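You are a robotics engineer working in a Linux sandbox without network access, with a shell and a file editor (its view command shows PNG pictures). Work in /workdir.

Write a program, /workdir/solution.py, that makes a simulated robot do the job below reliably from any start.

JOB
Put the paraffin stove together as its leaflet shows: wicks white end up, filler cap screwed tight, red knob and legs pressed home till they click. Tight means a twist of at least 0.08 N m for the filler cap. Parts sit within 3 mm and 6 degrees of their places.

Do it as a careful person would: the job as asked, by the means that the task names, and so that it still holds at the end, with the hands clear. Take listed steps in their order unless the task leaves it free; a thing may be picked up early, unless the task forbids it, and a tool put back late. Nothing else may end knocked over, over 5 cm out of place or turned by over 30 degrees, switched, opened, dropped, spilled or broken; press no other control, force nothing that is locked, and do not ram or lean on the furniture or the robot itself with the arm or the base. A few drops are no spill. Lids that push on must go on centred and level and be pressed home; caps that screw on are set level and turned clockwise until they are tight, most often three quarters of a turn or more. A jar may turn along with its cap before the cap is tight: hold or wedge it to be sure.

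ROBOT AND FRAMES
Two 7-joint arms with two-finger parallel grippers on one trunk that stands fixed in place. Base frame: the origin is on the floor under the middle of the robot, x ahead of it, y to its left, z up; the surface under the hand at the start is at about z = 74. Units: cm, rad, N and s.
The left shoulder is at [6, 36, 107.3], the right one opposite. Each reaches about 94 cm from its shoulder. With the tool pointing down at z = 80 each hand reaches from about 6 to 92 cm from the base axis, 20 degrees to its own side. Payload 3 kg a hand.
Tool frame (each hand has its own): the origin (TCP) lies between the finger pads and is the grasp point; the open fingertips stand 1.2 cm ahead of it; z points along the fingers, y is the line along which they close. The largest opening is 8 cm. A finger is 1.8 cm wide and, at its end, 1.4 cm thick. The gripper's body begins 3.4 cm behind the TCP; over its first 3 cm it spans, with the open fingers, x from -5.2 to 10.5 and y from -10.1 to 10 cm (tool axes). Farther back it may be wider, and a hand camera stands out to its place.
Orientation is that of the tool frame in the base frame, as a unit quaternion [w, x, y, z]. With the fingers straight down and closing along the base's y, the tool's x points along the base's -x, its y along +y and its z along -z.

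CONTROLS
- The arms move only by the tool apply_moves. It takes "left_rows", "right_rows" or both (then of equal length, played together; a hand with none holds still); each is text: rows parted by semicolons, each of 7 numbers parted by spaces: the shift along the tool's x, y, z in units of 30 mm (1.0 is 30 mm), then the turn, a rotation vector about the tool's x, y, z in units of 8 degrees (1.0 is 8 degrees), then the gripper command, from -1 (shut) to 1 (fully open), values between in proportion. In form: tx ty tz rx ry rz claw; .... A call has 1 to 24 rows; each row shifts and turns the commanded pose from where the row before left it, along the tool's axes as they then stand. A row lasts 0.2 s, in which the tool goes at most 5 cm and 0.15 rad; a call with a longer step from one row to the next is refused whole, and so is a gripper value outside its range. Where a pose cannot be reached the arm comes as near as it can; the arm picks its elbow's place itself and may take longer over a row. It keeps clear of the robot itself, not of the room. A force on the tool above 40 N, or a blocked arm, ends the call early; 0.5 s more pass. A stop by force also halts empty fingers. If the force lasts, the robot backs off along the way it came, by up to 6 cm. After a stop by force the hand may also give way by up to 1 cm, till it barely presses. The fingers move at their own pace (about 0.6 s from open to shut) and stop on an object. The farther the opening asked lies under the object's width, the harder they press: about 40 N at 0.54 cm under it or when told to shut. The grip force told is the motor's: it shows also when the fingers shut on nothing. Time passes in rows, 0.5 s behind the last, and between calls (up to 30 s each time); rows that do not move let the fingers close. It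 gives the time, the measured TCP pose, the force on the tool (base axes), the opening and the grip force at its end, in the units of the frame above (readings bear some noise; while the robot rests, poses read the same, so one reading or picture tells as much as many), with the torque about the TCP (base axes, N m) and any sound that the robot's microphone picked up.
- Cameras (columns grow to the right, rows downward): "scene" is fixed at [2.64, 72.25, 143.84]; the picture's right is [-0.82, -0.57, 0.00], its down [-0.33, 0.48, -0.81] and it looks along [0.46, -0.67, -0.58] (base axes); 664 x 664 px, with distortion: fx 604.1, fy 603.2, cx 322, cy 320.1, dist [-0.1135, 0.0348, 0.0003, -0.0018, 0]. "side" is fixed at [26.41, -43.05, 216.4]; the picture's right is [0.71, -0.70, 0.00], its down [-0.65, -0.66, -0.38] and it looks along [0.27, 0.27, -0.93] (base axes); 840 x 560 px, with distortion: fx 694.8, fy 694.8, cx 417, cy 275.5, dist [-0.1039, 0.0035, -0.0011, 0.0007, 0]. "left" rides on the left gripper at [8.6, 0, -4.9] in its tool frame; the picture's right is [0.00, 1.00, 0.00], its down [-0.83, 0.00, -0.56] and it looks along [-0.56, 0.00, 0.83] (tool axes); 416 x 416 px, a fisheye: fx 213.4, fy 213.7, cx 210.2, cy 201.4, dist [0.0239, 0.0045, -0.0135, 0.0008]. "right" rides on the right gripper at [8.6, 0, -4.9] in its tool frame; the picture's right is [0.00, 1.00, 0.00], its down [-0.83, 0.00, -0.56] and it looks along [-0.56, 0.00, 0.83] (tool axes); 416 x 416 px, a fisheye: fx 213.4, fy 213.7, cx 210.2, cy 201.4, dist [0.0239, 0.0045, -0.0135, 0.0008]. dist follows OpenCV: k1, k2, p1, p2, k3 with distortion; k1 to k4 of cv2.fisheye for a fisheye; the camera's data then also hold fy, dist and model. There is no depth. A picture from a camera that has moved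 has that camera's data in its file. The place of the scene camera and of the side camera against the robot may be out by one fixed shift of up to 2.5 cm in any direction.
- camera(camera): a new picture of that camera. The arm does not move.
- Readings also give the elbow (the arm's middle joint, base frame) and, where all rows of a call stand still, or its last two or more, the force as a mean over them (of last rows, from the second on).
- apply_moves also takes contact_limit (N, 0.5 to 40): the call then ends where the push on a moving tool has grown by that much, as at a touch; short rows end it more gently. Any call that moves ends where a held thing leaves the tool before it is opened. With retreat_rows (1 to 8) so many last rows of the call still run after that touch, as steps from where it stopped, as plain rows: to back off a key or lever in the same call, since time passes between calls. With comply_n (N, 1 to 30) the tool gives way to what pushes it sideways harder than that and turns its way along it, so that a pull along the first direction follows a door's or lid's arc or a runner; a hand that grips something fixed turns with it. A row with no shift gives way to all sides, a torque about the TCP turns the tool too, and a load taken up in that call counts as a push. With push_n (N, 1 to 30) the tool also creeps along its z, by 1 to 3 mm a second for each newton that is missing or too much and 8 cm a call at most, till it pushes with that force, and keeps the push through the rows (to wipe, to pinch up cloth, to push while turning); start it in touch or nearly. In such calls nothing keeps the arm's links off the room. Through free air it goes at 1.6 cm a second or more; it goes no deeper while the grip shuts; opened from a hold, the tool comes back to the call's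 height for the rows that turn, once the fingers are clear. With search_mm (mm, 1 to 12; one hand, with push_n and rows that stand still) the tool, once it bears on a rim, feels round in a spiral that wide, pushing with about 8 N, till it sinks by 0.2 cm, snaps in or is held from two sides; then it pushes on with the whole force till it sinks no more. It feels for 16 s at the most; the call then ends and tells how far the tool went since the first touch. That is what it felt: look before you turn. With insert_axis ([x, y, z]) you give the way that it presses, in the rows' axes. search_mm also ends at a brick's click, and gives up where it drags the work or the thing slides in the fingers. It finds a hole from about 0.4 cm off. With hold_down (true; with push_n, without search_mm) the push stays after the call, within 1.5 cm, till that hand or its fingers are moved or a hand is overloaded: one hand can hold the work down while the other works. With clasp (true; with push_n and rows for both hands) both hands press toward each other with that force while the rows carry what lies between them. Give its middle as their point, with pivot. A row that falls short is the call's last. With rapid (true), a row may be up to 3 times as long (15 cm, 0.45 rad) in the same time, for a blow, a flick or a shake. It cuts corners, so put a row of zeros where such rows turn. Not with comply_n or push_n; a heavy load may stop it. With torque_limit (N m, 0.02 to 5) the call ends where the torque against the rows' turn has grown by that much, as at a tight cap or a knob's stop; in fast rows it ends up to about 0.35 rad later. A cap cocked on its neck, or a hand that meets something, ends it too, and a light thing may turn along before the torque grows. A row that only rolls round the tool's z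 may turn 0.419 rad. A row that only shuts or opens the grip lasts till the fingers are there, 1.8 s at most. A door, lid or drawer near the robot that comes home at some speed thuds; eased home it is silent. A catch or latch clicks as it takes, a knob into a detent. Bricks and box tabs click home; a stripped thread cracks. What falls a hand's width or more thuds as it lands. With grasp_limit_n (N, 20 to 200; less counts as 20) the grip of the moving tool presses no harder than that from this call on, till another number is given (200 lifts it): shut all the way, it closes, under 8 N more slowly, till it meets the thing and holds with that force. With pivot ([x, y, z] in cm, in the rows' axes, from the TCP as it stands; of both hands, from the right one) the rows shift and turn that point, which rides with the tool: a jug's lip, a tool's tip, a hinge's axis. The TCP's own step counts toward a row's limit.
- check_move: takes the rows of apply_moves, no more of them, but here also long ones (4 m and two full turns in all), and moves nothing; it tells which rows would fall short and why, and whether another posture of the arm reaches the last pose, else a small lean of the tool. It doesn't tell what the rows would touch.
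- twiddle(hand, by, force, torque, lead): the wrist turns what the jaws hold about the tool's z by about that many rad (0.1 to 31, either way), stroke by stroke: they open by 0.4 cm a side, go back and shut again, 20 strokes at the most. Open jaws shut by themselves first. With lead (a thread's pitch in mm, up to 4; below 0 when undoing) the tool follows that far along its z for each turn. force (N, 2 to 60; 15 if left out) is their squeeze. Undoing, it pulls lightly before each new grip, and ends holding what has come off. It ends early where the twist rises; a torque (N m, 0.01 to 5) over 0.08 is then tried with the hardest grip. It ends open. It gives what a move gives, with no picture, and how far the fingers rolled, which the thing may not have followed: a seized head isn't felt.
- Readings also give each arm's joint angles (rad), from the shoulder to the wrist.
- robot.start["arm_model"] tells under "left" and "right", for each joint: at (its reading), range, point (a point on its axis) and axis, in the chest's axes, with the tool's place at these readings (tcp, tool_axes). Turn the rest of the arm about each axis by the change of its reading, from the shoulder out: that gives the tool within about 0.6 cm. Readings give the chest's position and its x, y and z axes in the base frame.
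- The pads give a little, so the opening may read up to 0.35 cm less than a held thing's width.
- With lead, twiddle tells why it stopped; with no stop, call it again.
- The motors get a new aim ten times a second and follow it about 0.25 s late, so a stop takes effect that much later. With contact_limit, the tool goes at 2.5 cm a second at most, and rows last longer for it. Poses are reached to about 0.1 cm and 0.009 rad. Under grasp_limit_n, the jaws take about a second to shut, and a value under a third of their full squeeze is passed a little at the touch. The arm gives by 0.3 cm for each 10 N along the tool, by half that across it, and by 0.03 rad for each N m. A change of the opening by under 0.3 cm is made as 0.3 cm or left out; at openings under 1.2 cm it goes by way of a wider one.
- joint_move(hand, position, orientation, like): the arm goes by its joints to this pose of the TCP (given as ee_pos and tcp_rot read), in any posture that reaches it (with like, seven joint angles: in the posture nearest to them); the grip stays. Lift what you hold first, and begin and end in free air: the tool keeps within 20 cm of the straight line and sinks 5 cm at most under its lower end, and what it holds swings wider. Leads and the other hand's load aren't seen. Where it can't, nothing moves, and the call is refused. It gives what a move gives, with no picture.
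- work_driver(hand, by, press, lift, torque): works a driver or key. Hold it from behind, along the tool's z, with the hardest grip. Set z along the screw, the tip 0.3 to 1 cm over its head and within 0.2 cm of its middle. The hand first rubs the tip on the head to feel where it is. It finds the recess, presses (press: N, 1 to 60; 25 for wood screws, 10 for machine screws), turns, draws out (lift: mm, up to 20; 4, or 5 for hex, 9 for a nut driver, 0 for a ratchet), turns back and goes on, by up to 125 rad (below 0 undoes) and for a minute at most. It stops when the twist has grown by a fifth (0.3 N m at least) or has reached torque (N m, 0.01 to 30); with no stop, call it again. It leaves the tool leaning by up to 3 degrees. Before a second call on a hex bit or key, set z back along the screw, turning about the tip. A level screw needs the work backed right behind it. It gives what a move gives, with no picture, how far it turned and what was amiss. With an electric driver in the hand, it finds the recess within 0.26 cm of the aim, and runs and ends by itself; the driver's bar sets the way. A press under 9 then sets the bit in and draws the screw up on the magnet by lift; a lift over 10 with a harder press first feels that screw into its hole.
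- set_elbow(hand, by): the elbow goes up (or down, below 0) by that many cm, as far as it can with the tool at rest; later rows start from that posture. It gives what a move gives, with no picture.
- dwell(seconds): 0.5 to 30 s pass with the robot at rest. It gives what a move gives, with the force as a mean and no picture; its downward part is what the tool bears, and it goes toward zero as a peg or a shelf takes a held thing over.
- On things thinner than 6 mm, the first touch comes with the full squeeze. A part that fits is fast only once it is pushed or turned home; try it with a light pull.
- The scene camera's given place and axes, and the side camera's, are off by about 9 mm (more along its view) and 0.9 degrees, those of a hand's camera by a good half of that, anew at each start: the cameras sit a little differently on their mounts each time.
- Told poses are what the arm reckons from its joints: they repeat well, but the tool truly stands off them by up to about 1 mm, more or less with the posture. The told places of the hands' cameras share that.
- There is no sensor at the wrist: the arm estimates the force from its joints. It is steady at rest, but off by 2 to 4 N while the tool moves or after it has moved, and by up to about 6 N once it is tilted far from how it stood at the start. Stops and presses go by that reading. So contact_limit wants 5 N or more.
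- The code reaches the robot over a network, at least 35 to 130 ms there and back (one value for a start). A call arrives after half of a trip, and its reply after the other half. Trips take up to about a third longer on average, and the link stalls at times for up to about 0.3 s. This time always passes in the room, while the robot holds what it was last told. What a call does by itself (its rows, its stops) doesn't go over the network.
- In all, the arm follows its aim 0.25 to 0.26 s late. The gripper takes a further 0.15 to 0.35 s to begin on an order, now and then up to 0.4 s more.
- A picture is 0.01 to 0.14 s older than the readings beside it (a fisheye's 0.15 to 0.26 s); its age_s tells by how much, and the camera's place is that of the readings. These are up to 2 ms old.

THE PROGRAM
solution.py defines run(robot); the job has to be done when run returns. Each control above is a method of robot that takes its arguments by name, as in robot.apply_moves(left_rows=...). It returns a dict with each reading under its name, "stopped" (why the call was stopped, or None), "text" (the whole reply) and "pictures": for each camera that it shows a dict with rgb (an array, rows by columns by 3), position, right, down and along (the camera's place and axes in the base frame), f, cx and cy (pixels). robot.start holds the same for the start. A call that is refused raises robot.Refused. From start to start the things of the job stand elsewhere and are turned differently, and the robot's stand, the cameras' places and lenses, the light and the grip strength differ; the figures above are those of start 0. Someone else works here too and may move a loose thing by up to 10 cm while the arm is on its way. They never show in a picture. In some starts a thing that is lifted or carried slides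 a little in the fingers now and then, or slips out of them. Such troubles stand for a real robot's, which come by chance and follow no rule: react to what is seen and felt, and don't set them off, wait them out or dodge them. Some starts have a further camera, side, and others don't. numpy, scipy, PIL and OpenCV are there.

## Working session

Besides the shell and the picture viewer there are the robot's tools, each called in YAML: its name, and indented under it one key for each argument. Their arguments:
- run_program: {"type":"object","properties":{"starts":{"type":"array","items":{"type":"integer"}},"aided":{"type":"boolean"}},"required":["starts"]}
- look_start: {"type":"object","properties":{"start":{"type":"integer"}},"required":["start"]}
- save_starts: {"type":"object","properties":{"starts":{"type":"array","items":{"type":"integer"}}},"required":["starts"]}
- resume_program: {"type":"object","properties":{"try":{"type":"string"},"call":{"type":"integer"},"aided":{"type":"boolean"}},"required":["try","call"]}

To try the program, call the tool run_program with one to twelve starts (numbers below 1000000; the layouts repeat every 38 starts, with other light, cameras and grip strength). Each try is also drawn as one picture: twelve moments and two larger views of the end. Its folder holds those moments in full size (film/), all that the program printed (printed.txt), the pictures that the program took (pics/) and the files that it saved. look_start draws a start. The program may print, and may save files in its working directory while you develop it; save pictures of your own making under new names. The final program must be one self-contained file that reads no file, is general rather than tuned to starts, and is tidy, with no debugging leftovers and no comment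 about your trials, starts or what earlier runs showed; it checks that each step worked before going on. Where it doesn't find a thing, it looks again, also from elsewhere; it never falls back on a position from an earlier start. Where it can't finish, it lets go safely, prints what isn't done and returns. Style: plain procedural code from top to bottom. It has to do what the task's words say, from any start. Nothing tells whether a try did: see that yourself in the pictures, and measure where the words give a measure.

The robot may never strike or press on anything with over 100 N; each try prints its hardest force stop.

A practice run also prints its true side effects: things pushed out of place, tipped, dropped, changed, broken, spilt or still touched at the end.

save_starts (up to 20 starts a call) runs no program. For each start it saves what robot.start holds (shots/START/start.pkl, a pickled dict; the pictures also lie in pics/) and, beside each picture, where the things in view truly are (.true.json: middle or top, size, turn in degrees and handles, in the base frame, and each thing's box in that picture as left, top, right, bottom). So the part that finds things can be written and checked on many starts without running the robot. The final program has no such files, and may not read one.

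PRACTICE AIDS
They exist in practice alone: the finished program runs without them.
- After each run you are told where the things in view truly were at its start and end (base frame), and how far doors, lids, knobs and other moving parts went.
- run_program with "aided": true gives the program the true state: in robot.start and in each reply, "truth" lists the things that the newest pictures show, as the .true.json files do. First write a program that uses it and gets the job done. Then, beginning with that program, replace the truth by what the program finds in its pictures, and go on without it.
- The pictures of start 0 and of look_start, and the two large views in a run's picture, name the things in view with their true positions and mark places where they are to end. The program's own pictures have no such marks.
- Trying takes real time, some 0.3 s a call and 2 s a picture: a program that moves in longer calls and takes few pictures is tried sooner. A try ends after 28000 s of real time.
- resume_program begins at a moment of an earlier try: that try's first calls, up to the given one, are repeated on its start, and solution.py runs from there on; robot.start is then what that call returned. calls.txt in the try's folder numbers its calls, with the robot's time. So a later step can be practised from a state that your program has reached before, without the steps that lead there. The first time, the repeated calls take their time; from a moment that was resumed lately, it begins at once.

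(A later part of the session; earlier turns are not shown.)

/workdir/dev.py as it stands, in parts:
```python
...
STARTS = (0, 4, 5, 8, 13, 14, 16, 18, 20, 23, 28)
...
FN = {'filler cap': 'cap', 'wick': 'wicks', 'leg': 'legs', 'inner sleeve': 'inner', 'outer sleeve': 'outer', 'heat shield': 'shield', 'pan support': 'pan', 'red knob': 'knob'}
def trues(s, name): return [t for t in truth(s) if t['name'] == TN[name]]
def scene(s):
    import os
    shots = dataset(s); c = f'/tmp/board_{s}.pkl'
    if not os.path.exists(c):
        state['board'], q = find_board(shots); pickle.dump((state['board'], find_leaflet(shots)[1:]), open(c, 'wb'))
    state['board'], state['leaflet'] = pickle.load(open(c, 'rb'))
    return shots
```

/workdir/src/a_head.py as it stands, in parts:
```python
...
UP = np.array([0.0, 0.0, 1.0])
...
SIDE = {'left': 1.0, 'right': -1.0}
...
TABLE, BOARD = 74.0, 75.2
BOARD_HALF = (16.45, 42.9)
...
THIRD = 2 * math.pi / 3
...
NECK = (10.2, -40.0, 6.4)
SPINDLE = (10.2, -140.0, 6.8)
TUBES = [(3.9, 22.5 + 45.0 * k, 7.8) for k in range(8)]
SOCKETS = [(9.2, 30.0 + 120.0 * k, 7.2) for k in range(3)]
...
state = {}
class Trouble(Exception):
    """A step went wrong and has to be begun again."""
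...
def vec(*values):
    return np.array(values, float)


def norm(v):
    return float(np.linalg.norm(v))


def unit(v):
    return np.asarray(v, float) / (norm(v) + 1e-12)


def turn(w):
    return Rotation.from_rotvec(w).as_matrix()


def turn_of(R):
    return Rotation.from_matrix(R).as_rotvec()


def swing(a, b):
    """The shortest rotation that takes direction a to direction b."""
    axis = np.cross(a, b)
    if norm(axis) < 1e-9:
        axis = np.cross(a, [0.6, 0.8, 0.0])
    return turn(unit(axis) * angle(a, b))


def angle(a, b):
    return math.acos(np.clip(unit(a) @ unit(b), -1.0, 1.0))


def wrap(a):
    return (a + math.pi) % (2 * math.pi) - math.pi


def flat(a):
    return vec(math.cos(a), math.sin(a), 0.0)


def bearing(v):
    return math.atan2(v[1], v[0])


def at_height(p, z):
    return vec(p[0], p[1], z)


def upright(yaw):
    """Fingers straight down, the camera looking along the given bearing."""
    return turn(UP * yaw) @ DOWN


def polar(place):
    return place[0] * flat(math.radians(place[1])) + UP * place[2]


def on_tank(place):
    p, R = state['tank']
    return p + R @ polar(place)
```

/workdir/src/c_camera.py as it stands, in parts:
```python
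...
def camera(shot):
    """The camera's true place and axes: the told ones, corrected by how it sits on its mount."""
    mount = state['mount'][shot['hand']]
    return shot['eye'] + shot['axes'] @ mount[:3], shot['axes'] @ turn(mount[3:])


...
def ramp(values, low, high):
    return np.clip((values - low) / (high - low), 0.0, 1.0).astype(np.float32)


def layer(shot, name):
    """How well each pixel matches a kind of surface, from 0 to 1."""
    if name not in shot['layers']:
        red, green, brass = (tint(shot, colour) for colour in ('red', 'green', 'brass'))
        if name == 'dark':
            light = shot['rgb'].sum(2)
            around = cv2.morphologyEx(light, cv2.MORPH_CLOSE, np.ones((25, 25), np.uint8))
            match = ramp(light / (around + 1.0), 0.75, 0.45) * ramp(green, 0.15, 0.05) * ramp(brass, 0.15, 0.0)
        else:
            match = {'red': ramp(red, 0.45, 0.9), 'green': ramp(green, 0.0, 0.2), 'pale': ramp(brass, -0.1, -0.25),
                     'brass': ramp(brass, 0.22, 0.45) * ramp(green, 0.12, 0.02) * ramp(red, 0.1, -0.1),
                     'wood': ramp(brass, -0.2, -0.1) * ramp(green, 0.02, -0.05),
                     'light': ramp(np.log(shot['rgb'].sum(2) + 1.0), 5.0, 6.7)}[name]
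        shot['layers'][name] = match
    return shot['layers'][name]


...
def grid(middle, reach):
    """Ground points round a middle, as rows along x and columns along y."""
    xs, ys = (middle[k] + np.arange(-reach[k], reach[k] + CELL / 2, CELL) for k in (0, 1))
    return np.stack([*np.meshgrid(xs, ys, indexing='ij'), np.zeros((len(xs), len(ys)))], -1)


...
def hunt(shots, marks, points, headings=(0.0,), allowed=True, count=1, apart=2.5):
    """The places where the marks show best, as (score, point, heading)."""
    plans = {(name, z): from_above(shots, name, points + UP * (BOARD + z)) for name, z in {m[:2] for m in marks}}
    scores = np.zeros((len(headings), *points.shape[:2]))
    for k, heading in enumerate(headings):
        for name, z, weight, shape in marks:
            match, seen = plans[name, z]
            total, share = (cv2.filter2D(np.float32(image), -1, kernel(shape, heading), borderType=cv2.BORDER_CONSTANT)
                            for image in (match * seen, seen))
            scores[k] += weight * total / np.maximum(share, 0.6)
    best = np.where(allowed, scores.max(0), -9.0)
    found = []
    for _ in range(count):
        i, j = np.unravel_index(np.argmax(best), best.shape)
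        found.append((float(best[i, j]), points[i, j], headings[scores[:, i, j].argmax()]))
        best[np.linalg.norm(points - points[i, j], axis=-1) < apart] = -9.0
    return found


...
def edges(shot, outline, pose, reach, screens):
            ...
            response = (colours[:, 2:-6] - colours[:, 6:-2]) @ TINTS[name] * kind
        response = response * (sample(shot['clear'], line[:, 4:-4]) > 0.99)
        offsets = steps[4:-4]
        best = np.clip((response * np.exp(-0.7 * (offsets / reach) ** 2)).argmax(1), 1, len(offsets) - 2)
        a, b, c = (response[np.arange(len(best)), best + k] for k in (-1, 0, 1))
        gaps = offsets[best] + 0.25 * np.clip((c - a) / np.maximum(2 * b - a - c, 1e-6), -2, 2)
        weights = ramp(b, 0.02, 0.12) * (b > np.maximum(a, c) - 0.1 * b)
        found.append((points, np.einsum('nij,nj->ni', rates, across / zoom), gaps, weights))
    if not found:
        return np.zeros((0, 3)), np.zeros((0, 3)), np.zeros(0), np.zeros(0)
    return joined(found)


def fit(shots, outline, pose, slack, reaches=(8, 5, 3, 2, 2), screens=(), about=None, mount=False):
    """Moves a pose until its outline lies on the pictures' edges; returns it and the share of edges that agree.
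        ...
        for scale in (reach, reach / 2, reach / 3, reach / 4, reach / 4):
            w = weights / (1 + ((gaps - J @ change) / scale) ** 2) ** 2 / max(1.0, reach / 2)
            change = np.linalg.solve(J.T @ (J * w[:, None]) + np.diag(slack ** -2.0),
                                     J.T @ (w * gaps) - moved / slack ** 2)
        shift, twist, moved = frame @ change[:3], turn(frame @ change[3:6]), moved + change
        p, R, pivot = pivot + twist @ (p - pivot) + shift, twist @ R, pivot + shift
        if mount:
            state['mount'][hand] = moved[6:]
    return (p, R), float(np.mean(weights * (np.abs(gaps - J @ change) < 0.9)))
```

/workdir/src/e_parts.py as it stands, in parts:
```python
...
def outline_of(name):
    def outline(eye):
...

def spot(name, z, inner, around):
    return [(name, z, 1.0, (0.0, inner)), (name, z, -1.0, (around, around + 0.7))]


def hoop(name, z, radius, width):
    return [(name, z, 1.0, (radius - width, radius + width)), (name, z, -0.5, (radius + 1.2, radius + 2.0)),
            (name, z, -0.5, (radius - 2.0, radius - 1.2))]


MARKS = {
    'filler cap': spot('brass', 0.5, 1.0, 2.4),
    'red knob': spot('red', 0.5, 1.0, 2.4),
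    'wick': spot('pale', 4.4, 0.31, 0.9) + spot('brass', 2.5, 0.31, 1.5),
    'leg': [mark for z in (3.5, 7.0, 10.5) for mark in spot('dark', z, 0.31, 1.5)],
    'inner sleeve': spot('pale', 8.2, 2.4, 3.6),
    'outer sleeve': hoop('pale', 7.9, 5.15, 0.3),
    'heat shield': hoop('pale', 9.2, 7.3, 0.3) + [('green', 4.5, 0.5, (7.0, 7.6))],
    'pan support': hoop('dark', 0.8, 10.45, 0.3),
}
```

```bash
cd /workdir
cat > src/b_motion.py <<'EOF'
# ---------------------------------------------------------------- moving
# A pose is a pair of a position and a rotation matrix.

def call(name, **arguments):
    state['reading'] = getattr(state['robot'], name)(**arguments)
    state['heard'] += ' ' + str(state['reading'].get('heard') or '')
    return state['reading']


def read(hand, name):
    return np.array(state['reading'][hand + '_' + name], float)


def tool(hand):
    w, x, y, z = read(hand, 'tcp_rot')
    return read(hand, 'ee_pos'), Rotation.from_quat([x, y, z, w]).as_matrix()


def shoulder(hand):
    return vec(6.0, 36.0 * SIDE[hand], 107.3)


def easy_yaw(hand, p):
    """The yaw in the middle of the wrist's range."""
    return bearing(p - shoulder(hand)) - 0.8 * SIDE[hand]


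def wrist(hand, pose):
    p, R = pose
    behind_hand = p - 20.7 * R[:, 2]
    way = shoulder(hand) - behind_hand
    return behind_hand + 8.8 * unit(way - (way @ R[:, 2]) * R[:, 2])


def stretch(hand, pose):
    return norm(wrist(hand, pose) - shoulder(hand))


def yaw_and_lean(hand, pose):
    """Splits an orientation into a yaw within the wrist's range and a lean from the vertical."""
    p, R = pose
    lean = swing(-UP, R[:, 2])
    return easy_yaw(hand, p) + wrap(bearing(-(lean.T @ R)[:, 0]) - easy_yaw(hand, p)), turn_of(lean)


def between(hand, start, end, step, sweep=0.145):
    """The poses of a straight move, in steps no longer than step and sweep."""
    (yaw0, lean0), (yaw1, lean1) = yaw_and_lean(hand, start), yaw_and_lean(hand, end)
    if abs(wrap(yaw1 - yaw0)) < 0.3:
        yaw1 = yaw0 + wrap(yaw1 - yaw0)
    count = max(1, math.ceil(max(norm(end[0] - start[0]) / step, (abs(yaw1 - yaw0) + norm(lean1 - lean0)) / sweep)))
    return [(start[0] + (end[0] - start[0]) * t, turn(lean0 + (lean1 - lean0) * t) @ upright(yaw0 + (yaw1 - yaw0) * t))
            for t in np.arange(1, count + 1) / count]


def rows_through(hand, poses, step, sweep=0.145):
    path = [tool(hand)]
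    for pose in poses:
        path += between(hand, path[-1], pose, step, sweep)
    return [np.r_[R0.T @ (p1 - p0) / 3.0, turn_of(R0.T @ R1) / math.radians(8)]
            for (p0, R0), (p1, R1) in zip(path, path[1:])]


def as_text(hand, rows):
    claw = state['jaws'][hand] / 4.0 - 1.0
    return '; '.join(' '.join('%.5f' % v for v in [*row, claw]) for row in rows)


def play(hand, rows, **options):
    for k in range(0, len(rows), 24):
        reply = call('apply_moves', **{hand + '_rows': as_text(hand, rows[k:k + 24])}, **options)
        if reply['stopped'] or 'out of reach' in reply['text']:
            break
    return reply


def still(count):
    return [np.zeros(6)] * count


def in_reach(hand, poses):
    rows = rows_through(hand, poses, 200.0, 1.1)
    try:
        return 'every row is in reach' in state['robot'].check_move(**{hand + '_rows': as_text(hand, rows)})['text']
    except state['robot'].Refused:
        return False


def touch(hand, pose, step, limit):
    """Moves until the push on the tool has grown by the limit; tells whether it has."""
    return bool(play(hand, rows_through(hand, [pose], step) + still(1), contact_limit=limit)['stopped'])


def move(hand, *poses, step=4.0, **options):
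    """Goes through the poses in straight lines."""
    stopped = play(hand, rows_through(hand, poses, step) + still(2), **options)['stopped']
    if stopped:
        raise Trouble(stopped)
    p, R = tool(hand)
    if norm(p - poses[-1][0]) > 0.7 or norm(turn_of(R.T @ poses[-1][1])) > 0.06:
        raise Trouble('the %s hand did not get to its place' % hand)


def jaws(hand, width):
    state['jaws'][hand] = float(np.clip(width, 0.0, 8.0))
    play(hand, still(4))
    return float(read(hand, 'opening'))


EOF
python3 - <<'EOF'
p='/workdir/src/a_head.py'; s=open(p).read()
s=s.replace('''def polar(place):''','''def compose(outer, inner):
    return outer[0] + outer[1] @ inner[0], outer[1] @ inner[1]


def inverse(pose):
    return -pose[1].T @ pose[0], pose[1].T


def raised(pose, by):
    return pose[0] + UP * by, pose[1]


def pointing(axis):
    """A frame with z along the axis and y level."""
    return turn(UP * bearing(axis)) @ turn([0.0, angle(UP, axis), 0.0])


def polar(place):''')
open(p,'w').write(s)
p='/workdir/src/c_camera.py'; s=open(p).read()
s=s.replace("""        if name == 'dark':
            light = shot['rgb'].sum(2)
            around = cv2.morphologyEx(light, cv2.MORPH_CLOSE, np.ones((25, 25), np.uint8))
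            match = ramp(light / (around + 1.0), 0.75, 0.45) * ramp(green, 0.15, 0.05) * ramp(brass, 0.15, 0.0)
""","""        light = np.log(shot['rgb'].sum(2) + 20.0)
        if name == 'dark':
            hollow = cv2.morphologyEx(light, cv2.MORPH_BLACKHAT, np.ones((25, 25), np.uint8))
            match = ramp(hollow, 0.25, 0.7) * ramp(green, 0.15, 0.05) * ramp(brass, 0.15, 0.0)
        elif name == 'rim':
            blue = np.log(shot['rgb'][..., 2] + 15.0)
            match = ramp(cv2.morphologyEx(blue, cv2.MORPH_TOPHAT, np.ones((7, 7), np.uint8)), 0.08, 0.3)
""").replace("ramp(np.log(shot['rgb'].sum(2) + 1.0), 5.0, 6.7)","ramp(light, 5.0, 6.7)")
# quality with a floor
s=s.replace("""    found = []
    for name, kind, points, tangents, normals in outline((eye - p) @ R):""","""    found = [(np.zeros((0, 3)), np.zeros((0, 3)), np.zeros(0), np.zeros(0))]
    for name, kind, points, tangents, normals in outline((eye - p) @ R):""")
s=s.replace("""    if not found:
        return np.zeros((0, 3)), np.zeros((0, 3)), np.zeros(0), np.zeros(0)
""","")
s=s.replace("""    return (p, R), float(np.mean(weights * (np.abs(gaps - J @ change) < 0.9)))""","""    whole = sum(len(curve[2]) for shot in shots for curve in outline((camera(shot)[0] - p) @ R))
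    return (p, R), float(np.sum(weights * (np.abs(gaps - J @ change) < 0.9)) / max(len(gaps), 0.3 * whole))""")
open(p,'w').write(s)

p='/workdir/src/e_parts.py'; s=open(p).read()
a=s.index("def spot(")
s=s[:a]+'''def spot(name, z, inner, around):
    return [(name, z, 1.0, (0.0, inner)), (name, z, -1.0, (around, around + 0.7))]


def hoop(name, z, radius, width):
    return [(name, z, 1.0, (radius - width, radius + width)), (name, z, -0.5, (radius + 1.2, radius + 2.0)),
            (name, z, -0.5, (radius - 2.0, radius - 1.2))]


def bar(name, z, length, width):
    return [(name, z, 1.0, (-length, length, -width, width)), (name, z, -0.5, (-length, length, width + 1.0, width + 1.7)),
            (name, z, -0.5, (-length, length, -width - 1.7, -width - 1.0)),
            (name, z, -0.25, (length + 1.0, length + 1.7, -width, width)),
            (name, z, -0.25, (-length - 1.7, -length - 1.0, -width, width))]


# In the order of the leaflet. radius, height, wall: its size; places: where it belongs on the tank;
# seat, entry: the height of its lower end above the tank's foot when it is home and when it meets its guide;
# width: the opening when it is held; grips: the heights to hold it at; beside: where, if not on its axis;
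# standing, lying: the marks by which it is found; sure: the share of its edges that have to be seen.
PARTS = {
    'filler cap': dict(radius=1.5, height=1.8, places=[NECK], seat=5.6, entry=6.4, width=2.85, grips=(1.7, 1.3),
                       standing=spot('brass', 0.5, 1.0, 2.4), sure=0.4),
    'red knob': dict(radius=1.35, height=1.85, places=[SPINDLE], seat=5.45, entry=6.8, width=2.7, grips=(1.7, 1.3),
                     standing=spot('red', 0.5, 1.0, 2.4), sure=0.4),
    'wick': dict(radius=0.5, height=4.7, places=TUBES, seat=6.35, entry=7.8, width=0.86, grips=(3.6, 4.2),
                 standing=spot('pale', 4.4, 0.31, 0.9) + spot('brass', 2.5, 0.31, 1.5),
                 lying=bar('brass', 0.3, 1.7, 0.31), sure=0.4),
    'inner sleeve': dict(radius=2.85, height=8.6, places=[MIDDLE], seat=6.4, entry=7.8, width=5.63, grips=(7.2, 6.2),
                         standing=spot('pale', 8.2, 2.4, 3.6), lying=bar('pale', 2.2, 3.9, 2.2), sure=0.4),
    'outer sleeve': dict(radius=5.25, height=8.2, wall=0.25, places=[MIDDLE], seat=6.35, entry=7.2, width=0.3,
                         grips=(7.2,), beside=[(0, 5.12), (0, -5.12)], standing=hoop('rim', 7.9, 5.15, 0.3), sure=0.3),
    'heat shield': dict(radius=7.42, height=9.5, wall=0.25, places=[MIDDLE], seat=6.35, entry=7.2, width=0.3,
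                        grips=(8.5,), beside=[(0, 7.28), (0, -7.28)],
                        standing=hoop('pale', 9.2, 7.3, 0.3) + [('green', 4.5, 0.5, (7.0, 7.6))], sure=0.3),
    'leg': dict(radius=0.6, height=12.6, places=SOCKETS, seat=5.2, entry=7.2, width=1.14, grips=(10.3, 11.0),
                standing=[mark for z in (3.5, 7.0, 10.5) for mark in spot('dark', z, 0.31, 1.5)],
                lying=bar('dark', 0.3, 5.7, 0.31), sure=0.4),
    'pan support': dict(radius=10.65, height=2.75, wall=0.45, places=[MIDDLE], seat=16.35, entry=17.8, width=0.38,
                        grips=(2.0,), beside=[(4.3, 0), (-4.3, 0), (5.8, 0), (-5.8, 0)],
                        standing=hoop('dark', 0.8, 10.45, 0.3), sure=0.35),
}
SQUAT = ('filler cap', 'red knob')
RACKED = ('wick', 'leg')
CLICKING = ('red knob', 'leg')


def seat_of(item):
    name, k = item
    return at_height(on_tank(PARTS[name]['places'][k]), state['tank'][0][2] + PARTS[name]['seat'])


def home_of(item):
    """A part's pose on the stove; the bosses of the pan support lie over the sockets."""
    return seat_of(item), state['tank'][1] @ turn(UP * math.radians(SOCKETS[0][1]))


def middle_of(name, pose):
    return pose[0] + pose[1][:, 2] * PARTS[name]['height'] / 2


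def tilt_of(pose):
    return angle(UP, pose[1][:, 2])


'''
open(p,'w').write(s)
EOF
sed -i 's/^NECK = /MIDDLE = (0.0, 0.0, 0.0)\nNECK = /' src/a_head.py
cat > src/f_find.py <<'EOF'
# ---------------------------------------------------------------- finding the parts
# state['loose'] holds, for each kind of part, the poses of those that are not on the stove yet.

LEVEL = [1.0, 1.0, 0.02, 1e-3, 1e-3, 0.3]
FREE = [1.0, 1.0, 0.5, 0.3, 0.3, 0.3]


def past_edge(point):
    """How far a point lies outside the board, and the way out."""
    p, R = state['board']
    local = (point - p) @ R
    over = np.abs(local[:2]) - BOARD_HALF
    k = int(np.argmax(over))
    return over[k], R[:, k] * np.sign(local[k])


def standing_poses(name, point, yaw=0.0):
    """The ways a part can stand with its middle near a point: on the board, on the table or across the edge."""
    radius = PARTS[name]['radius']
    over, out = past_edge(point)
    R = turn(UP * yaw)
    poses = [((at_height(point, BOARD), R), LEVEL)] if over < 1.0 else []
    if over > radius - 1.0:
        poses.append(((at_height(point, TABLE), R), LEVEL))
    if -0.7 < over < radius + 1.5:
        tilt = min(0.55, math.asin((BOARD - TABLE) / (radius + np.clip(over, 0.3 * radius + 1.0, radius + 1.0))))
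        shift = -out * math.sin(tilt) * PARTS[name]['height'] * (0.5 if name in SQUAT else 0.9)
        poses.append(((at_height(point, TABLE + radius * math.sin(tilt)) + shift, turn(np.cross(UP, out) * tilt) @ R), FREE))
    return poses


def lying_pose(name, point, heading):
    level = BOARD if past_edge(point)[0] < 0 else TABLE
    middle = at_height(point, level + PARTS[name]['radius'] - 0.03)
    return (middle - flat(heading) * PARTS[name]['height'] / 2, pointing(flat(heading))), LEVEL


def fit_part(shots, name, pose, slack, reaches=(6, 4, 3, 2, 2)):
    """Fits a part's pose; a round part does not turn about its own axis."""
    about = middle_of(name, pose), np.eye(3)
    pose, quality = fit(shots, outline_of(name), pose, slack, reaches, screens_but(name), about)
    return (pose if name == 'pan support' else (pose[0], pointing(pose[1][:, 2]))), quality


def screens_but(name):
    """The cylinders that can hide something: the tank and the big parts."""
    screens = [(state['tank'][0], UP, 11.3, 5.3)]
    for other in ('inner sleeve', 'outer sleeve', 'heat shield'):
        if other != name and (other, 0) in state['done']:
            screens.append((seat_of((other, 0)), UP, PARTS[other]['radius'] + 0.1, PARTS[other]['height']))
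    return screens


def best_pose(shots, name, guesses):
    """The best of several first guesses; a pose that is not level has to be clearly better than one that is."""
    results = [(fit_part(shots, name, pose, slack), slack is FREE) for pose, slack in guesses]
    (pose, quality), _ = max(results, key=lambda result: result[0][1] - 0.05 * result[1])
    if name not in RACKED:
        free, better = fit_part(shots, name, pose, FREE, (4, 3, 2, 2))
        if better > quality + 0.05 and angle(free[1][:, 2], pose[1][:, 2]) > (0.2 if name in SQUAT else 0.03):
            return free, better
    return pose, quality


def guesses_at(name, point):
    yaws = np.arange(8) * THIRD / 8 if name == 'pan support' else [0.0]
    guesses = [guess for yaw in yaws for guess in standing_poses(name, point, yaw)]
    if name in SQUAT:
        guesses += [lying_pose(name, point, heading) for heading in np.arange(4) * math.pi / 4]
    return guesses


def candidates(shots, name):
    """All poses at which the pictures show this kind of part, the surest first."""
    part = PARTS[name]
    points = grid(state['board'][0], (BOARD_HALF[0] + 24, BOARD_HALF[1] + 24))
    on_board = np.abs((points - state['board'][0]) @ state['board'][1])
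    allowed = (on_board[..., 0] < BOARD_HALF[0] + 16) & (on_board[..., 1] < BOARD_HALF[1] + 14)
    allowed &= np.linalg.norm((points - state['tank'][0])[..., :2], axis=-1) > 11.0 + part['radius']
    on_leaflet = (points - state['leaflet'][0]) @ state['leaflet'][1]
    allowed &= (on_leaflet[..., 0] < 1.5 - part['radius']) | (np.abs(on_leaflet[..., 1]) > 21.0)
    wanted = len(part['places']) - sum(item[0] == name for item in state['done'])
    spots = hunt(shots, part['standing'], points, allowed=allowed, count=wanted + 3)
    found = [(best_pose(shots, name, guesses_at(name, point)), score) for score, point, _ in spots if score > 0.5 * spots[wanted - 1][0]]
    if 'lying' in part and (name not in RACKED or sum(quality > part['sure'] for (_, quality), _ in found) < wanted):
        for score, point, heading in hunt(shots, part['lying'], points, np.arange(18) * math.pi / 18, allowed, 3):
            found.append((best_pose(shots, name, [lying_pose(name, point, heading + k * math.pi) for k in (0, 1)]), score))
    poses = []
    for (pose, quality), score in sorted(found, key=lambda entry: -entry[0][1] * entry[1]):
        middle = middle_of(name, pose)
        if all(norm((middle - middle_of(name, other))[:2]) > 2.0 * part['radius'] for other, _, _ in poses):
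            poses.append((pose, quality, score))
    return poses


EOF
cat > /tmp/t.py <<'EOF'
exec(open('/workdir/dev.py').read())
import sys
for s in STARTS[int(sys.argv[1])::2]:
    shots=scene(s); out=[]; t0=time.time()
    for name,part in PARTS.items():
        f=candidates(shots,name); n=len(part['places'])
        T=trues(s,name)
        err=max([min(norm(t['centre']-middle_of(name,x[0])) for x in f[:n]) for t in T],default=0)
        nx=f[n] if len(f)>n else (0,0,0); w=f[min(n,len(f))-1]
        out.append('%s %.2f,%.1f/%.2f,%.1f e%.1f t%.0f/%s'%(FN[name][:3],w[1],w[2],nx[1],nx[2],err,math.degrees(tilt_of(w[0])),T[0]['tilt'] if T else '?'))
    print(s,'|'.join(out),round(time.time()-t0))
EOF
(python3 /tmp/t.py 0 > /tmp/o0 2>&1 & python3 /tmp/t.py 1 > /tmp/o1 2>&1; wait); cat /tmp/o0 /tmp/o1
```

```text
0 cap 0.73,1.0/0.00,0.0 e0.1 t40/35|kno 0.52,0.8/0.00,0.0 e0.0 t0/?|wic 0.38,0.8/0.23,0.7 e0.6 t0/0|inn 0.26,0.5/0.23,0.4 e0.5 t90/90|out 0.45,0.3/0.00,0.0 e0.2 t0/0|shi 0.37,0.5/0.10,0.4 e0.4 t0/0|leg 0.71,1.9/0.20,1.3 e0.1 t0/0|pan 0.58,0.5/0.00,0.0 e0.0 t0/0 8
5 cap 0.65,0.6/0.22,0.3 e0.2 t0/0|kno 0.65,1.0/0.00,0.0 e0.0 t90/?|wic 0.59,1.0/0.18,0.5 e0.1 t0/0|inn 0.54,0.9/0.29,0.5 e0.1 t0/0|out 0.69,0.4/0.00,0.0 e0.1 t0/0|shi 0.54,0.7/0.07,0.4 e0.1 t0/0|leg 0.66,2.1/0.25,1.2 e0.2 t0/0|pan 0.80,0.6/0.00,0.0 e0.2 t0/0 7
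13 cap 0.70,0.8/0.00,0.0 e0.0 t0/0|kno 0.71,0.9/0.00,0.0 e0.0 t0/?|wic 0.65,0.9/0.27,0.6 e0.2 t0/0|inn 0.63,1.0/0.17,0.6 e0.1 t0/0|out 0.78,0.4/0.21,0.2 e0.1 t0/0|shi 0.60,0.6/0.07,0.4 e0.2 t6/6|leg 0.84,2.0/0.20,1.2 e0.1 t0/0|pan 0.72,0.3/0.00,0.0 e0.0 t6/6 7
16 cap 0.80,0.6/0.00,0.0 e0.1 t0/0|kno 0.83,1.0/0.00,0.0 e0.0 t0/?|wic 0.78,1.1/0.31,0.6 e0.1 t0/0|inn 0.65,1.0/0.19,0.3 e0.0 t0/0|out 0.85,0.4/0.00,0.0 e0.1 t0/0|shi 0.46,0.5/0.05,0.4 e0.9 t5/8|leg 0.99,1.7/0.12,1.3 e0.0 t0/0|pan 0.79,0.5/0.00,0.0 e0.0 t0/0 7
20 cap 0.85,0.9/0.00,0.0 e0.1 t33/32|kno 0.89,1.0/0.00,0.0 e0.0 t0/?|wic 0.84,1.1/0.31,0.6 e0.1 t0/0|inn 0.68,0.8/0.26,0.2 e0.1 t0/0|out 0.87,0.3/0.29,0.2 e0.1 t12/12|shi 0.66,0.7/0.11,0.5 e0.2 t0/0|leg 0.92,1.3/0.32,1.7 e0.1 t0/0|pan 0.77,0.4/0.00,0.0 e0.1 t0/0 7
28 cap 0.64,0.8/0.00,0.0 e0.1 t0/0|kno 0.72,0.9/0.00,0.0 e0.0 t12/?|wic 0.54,0.8/0.14,0.6 e0.2 t0/0|inn 0.80,1.0/0.28,0.2 e0.1 t0/0|out 0.73,0.2/0.24,0.2 e0.2 t10/11|shi 0.71,0.6/0.00,0.0 e0.3 t9/9|leg 0.82,2.3/0.34,1.4 e0.1 t0/0|pan 0.71,0.7/0.00,0.0 e0.2 t0/0 7
4 cap 0.74,0.8/0.00,0.0 e0.1 t0/0|kno 0.86,0.8/0.00,0.0 e0.0 t90/?|wic 0.77,1.0/0.22,0.6 e0.1 t0/0|inn 0.75,0.9/0.27,0.2 e0.0 t0/0|out 0.90,0.5/0.00,0.0 e0.2 t0/0|shi 0.68,0.5/0.00,0.0 e0.3 t7/7|leg 0.97,1.6/0.19,1.2 e0.1 t0/0|pan 0.88,0.5/0.00,0.0 e0.1 t0/0 7
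8 cap 0.71,0.8/0.00,0.0 e0.1 t0/0|kno 0.90,1.0/0.00,0.0 e0.0 t29/?|wic 0.77,0.6/0.18,0.4 e0.2 t0/0|inn 0.77,0.8/0.11,0.4 e0.0 t0/0|out 0.72,0.2/0.25,0.2 e0.2 t11/11|shi 0.59,0.4/0.11,0.4 e0.2 t0/0|leg 0.85,2.1/0.36,1.9 e0.1 t0/0|pan 0.80,0.7/0.00,0.0 e0.1 t0/0 6
14 cap 0.68,0.8/0.00,0.0 e0.2 t90/89|kno 0.89,1.0/0.00,0.0 e0.0 t27/?|wic 0.76,1.0/0.18,0.6 e0.1 t0/0|inn 0.69,1.0/0.26,0.6 e0.0 t0/0|out 0.90,0.6/0.00,0.0 e0.2 t0/0|shi 0.58,0.7/0.00,0.0 e0.3 t0/0|leg 0.89,1.6/0.19,1.2 e0.1 t0/0|pan 0.77,0.6/0.00,0.0 e0.1 t0/0 6
18 cap 0.64,0.9/0.00,0.0 e0.2 t14/0|kno 0.84,0.9/0.00,0.0 e0.0 t90/?|wic 0.60,0.8/0.31,0.6 e0.1 t0/0|inn 0.70,0.9/0.31,0.6 e0.1 t0/0|out 0.80,0.5/0.00,0.0 e0.1 t0/0|shi 0.54,0.7/0.05,0.4 e0.3 t0/0|leg 0.96,1.9/0.34,2.0 e0.1 t0/0|pan 0.77,0.6/0.00,0.0 e0.1 t0/0 7
23 cap 0.75,0.8/0.00,0.0 e0.1 t0/0|kno 0.81,1.0/0.00,0.0 e0.0 t34/?|wic 0.69,1.2/0.24,0.6 e0.1 t0/0|inn 0.72,0.6/0.25,0.4 e0.1 t90/90|out 0.84,0.4/0.00,0.0 e0.1 t0/0|shi 0.56,0.7/0.14,0.4 e0.1 t0/0|leg 0.56,1.8/0.30,1.4 e0.1 t0/0|pan 0.74,0.6/0.00,0.0 e0.1 t0/0 6
```

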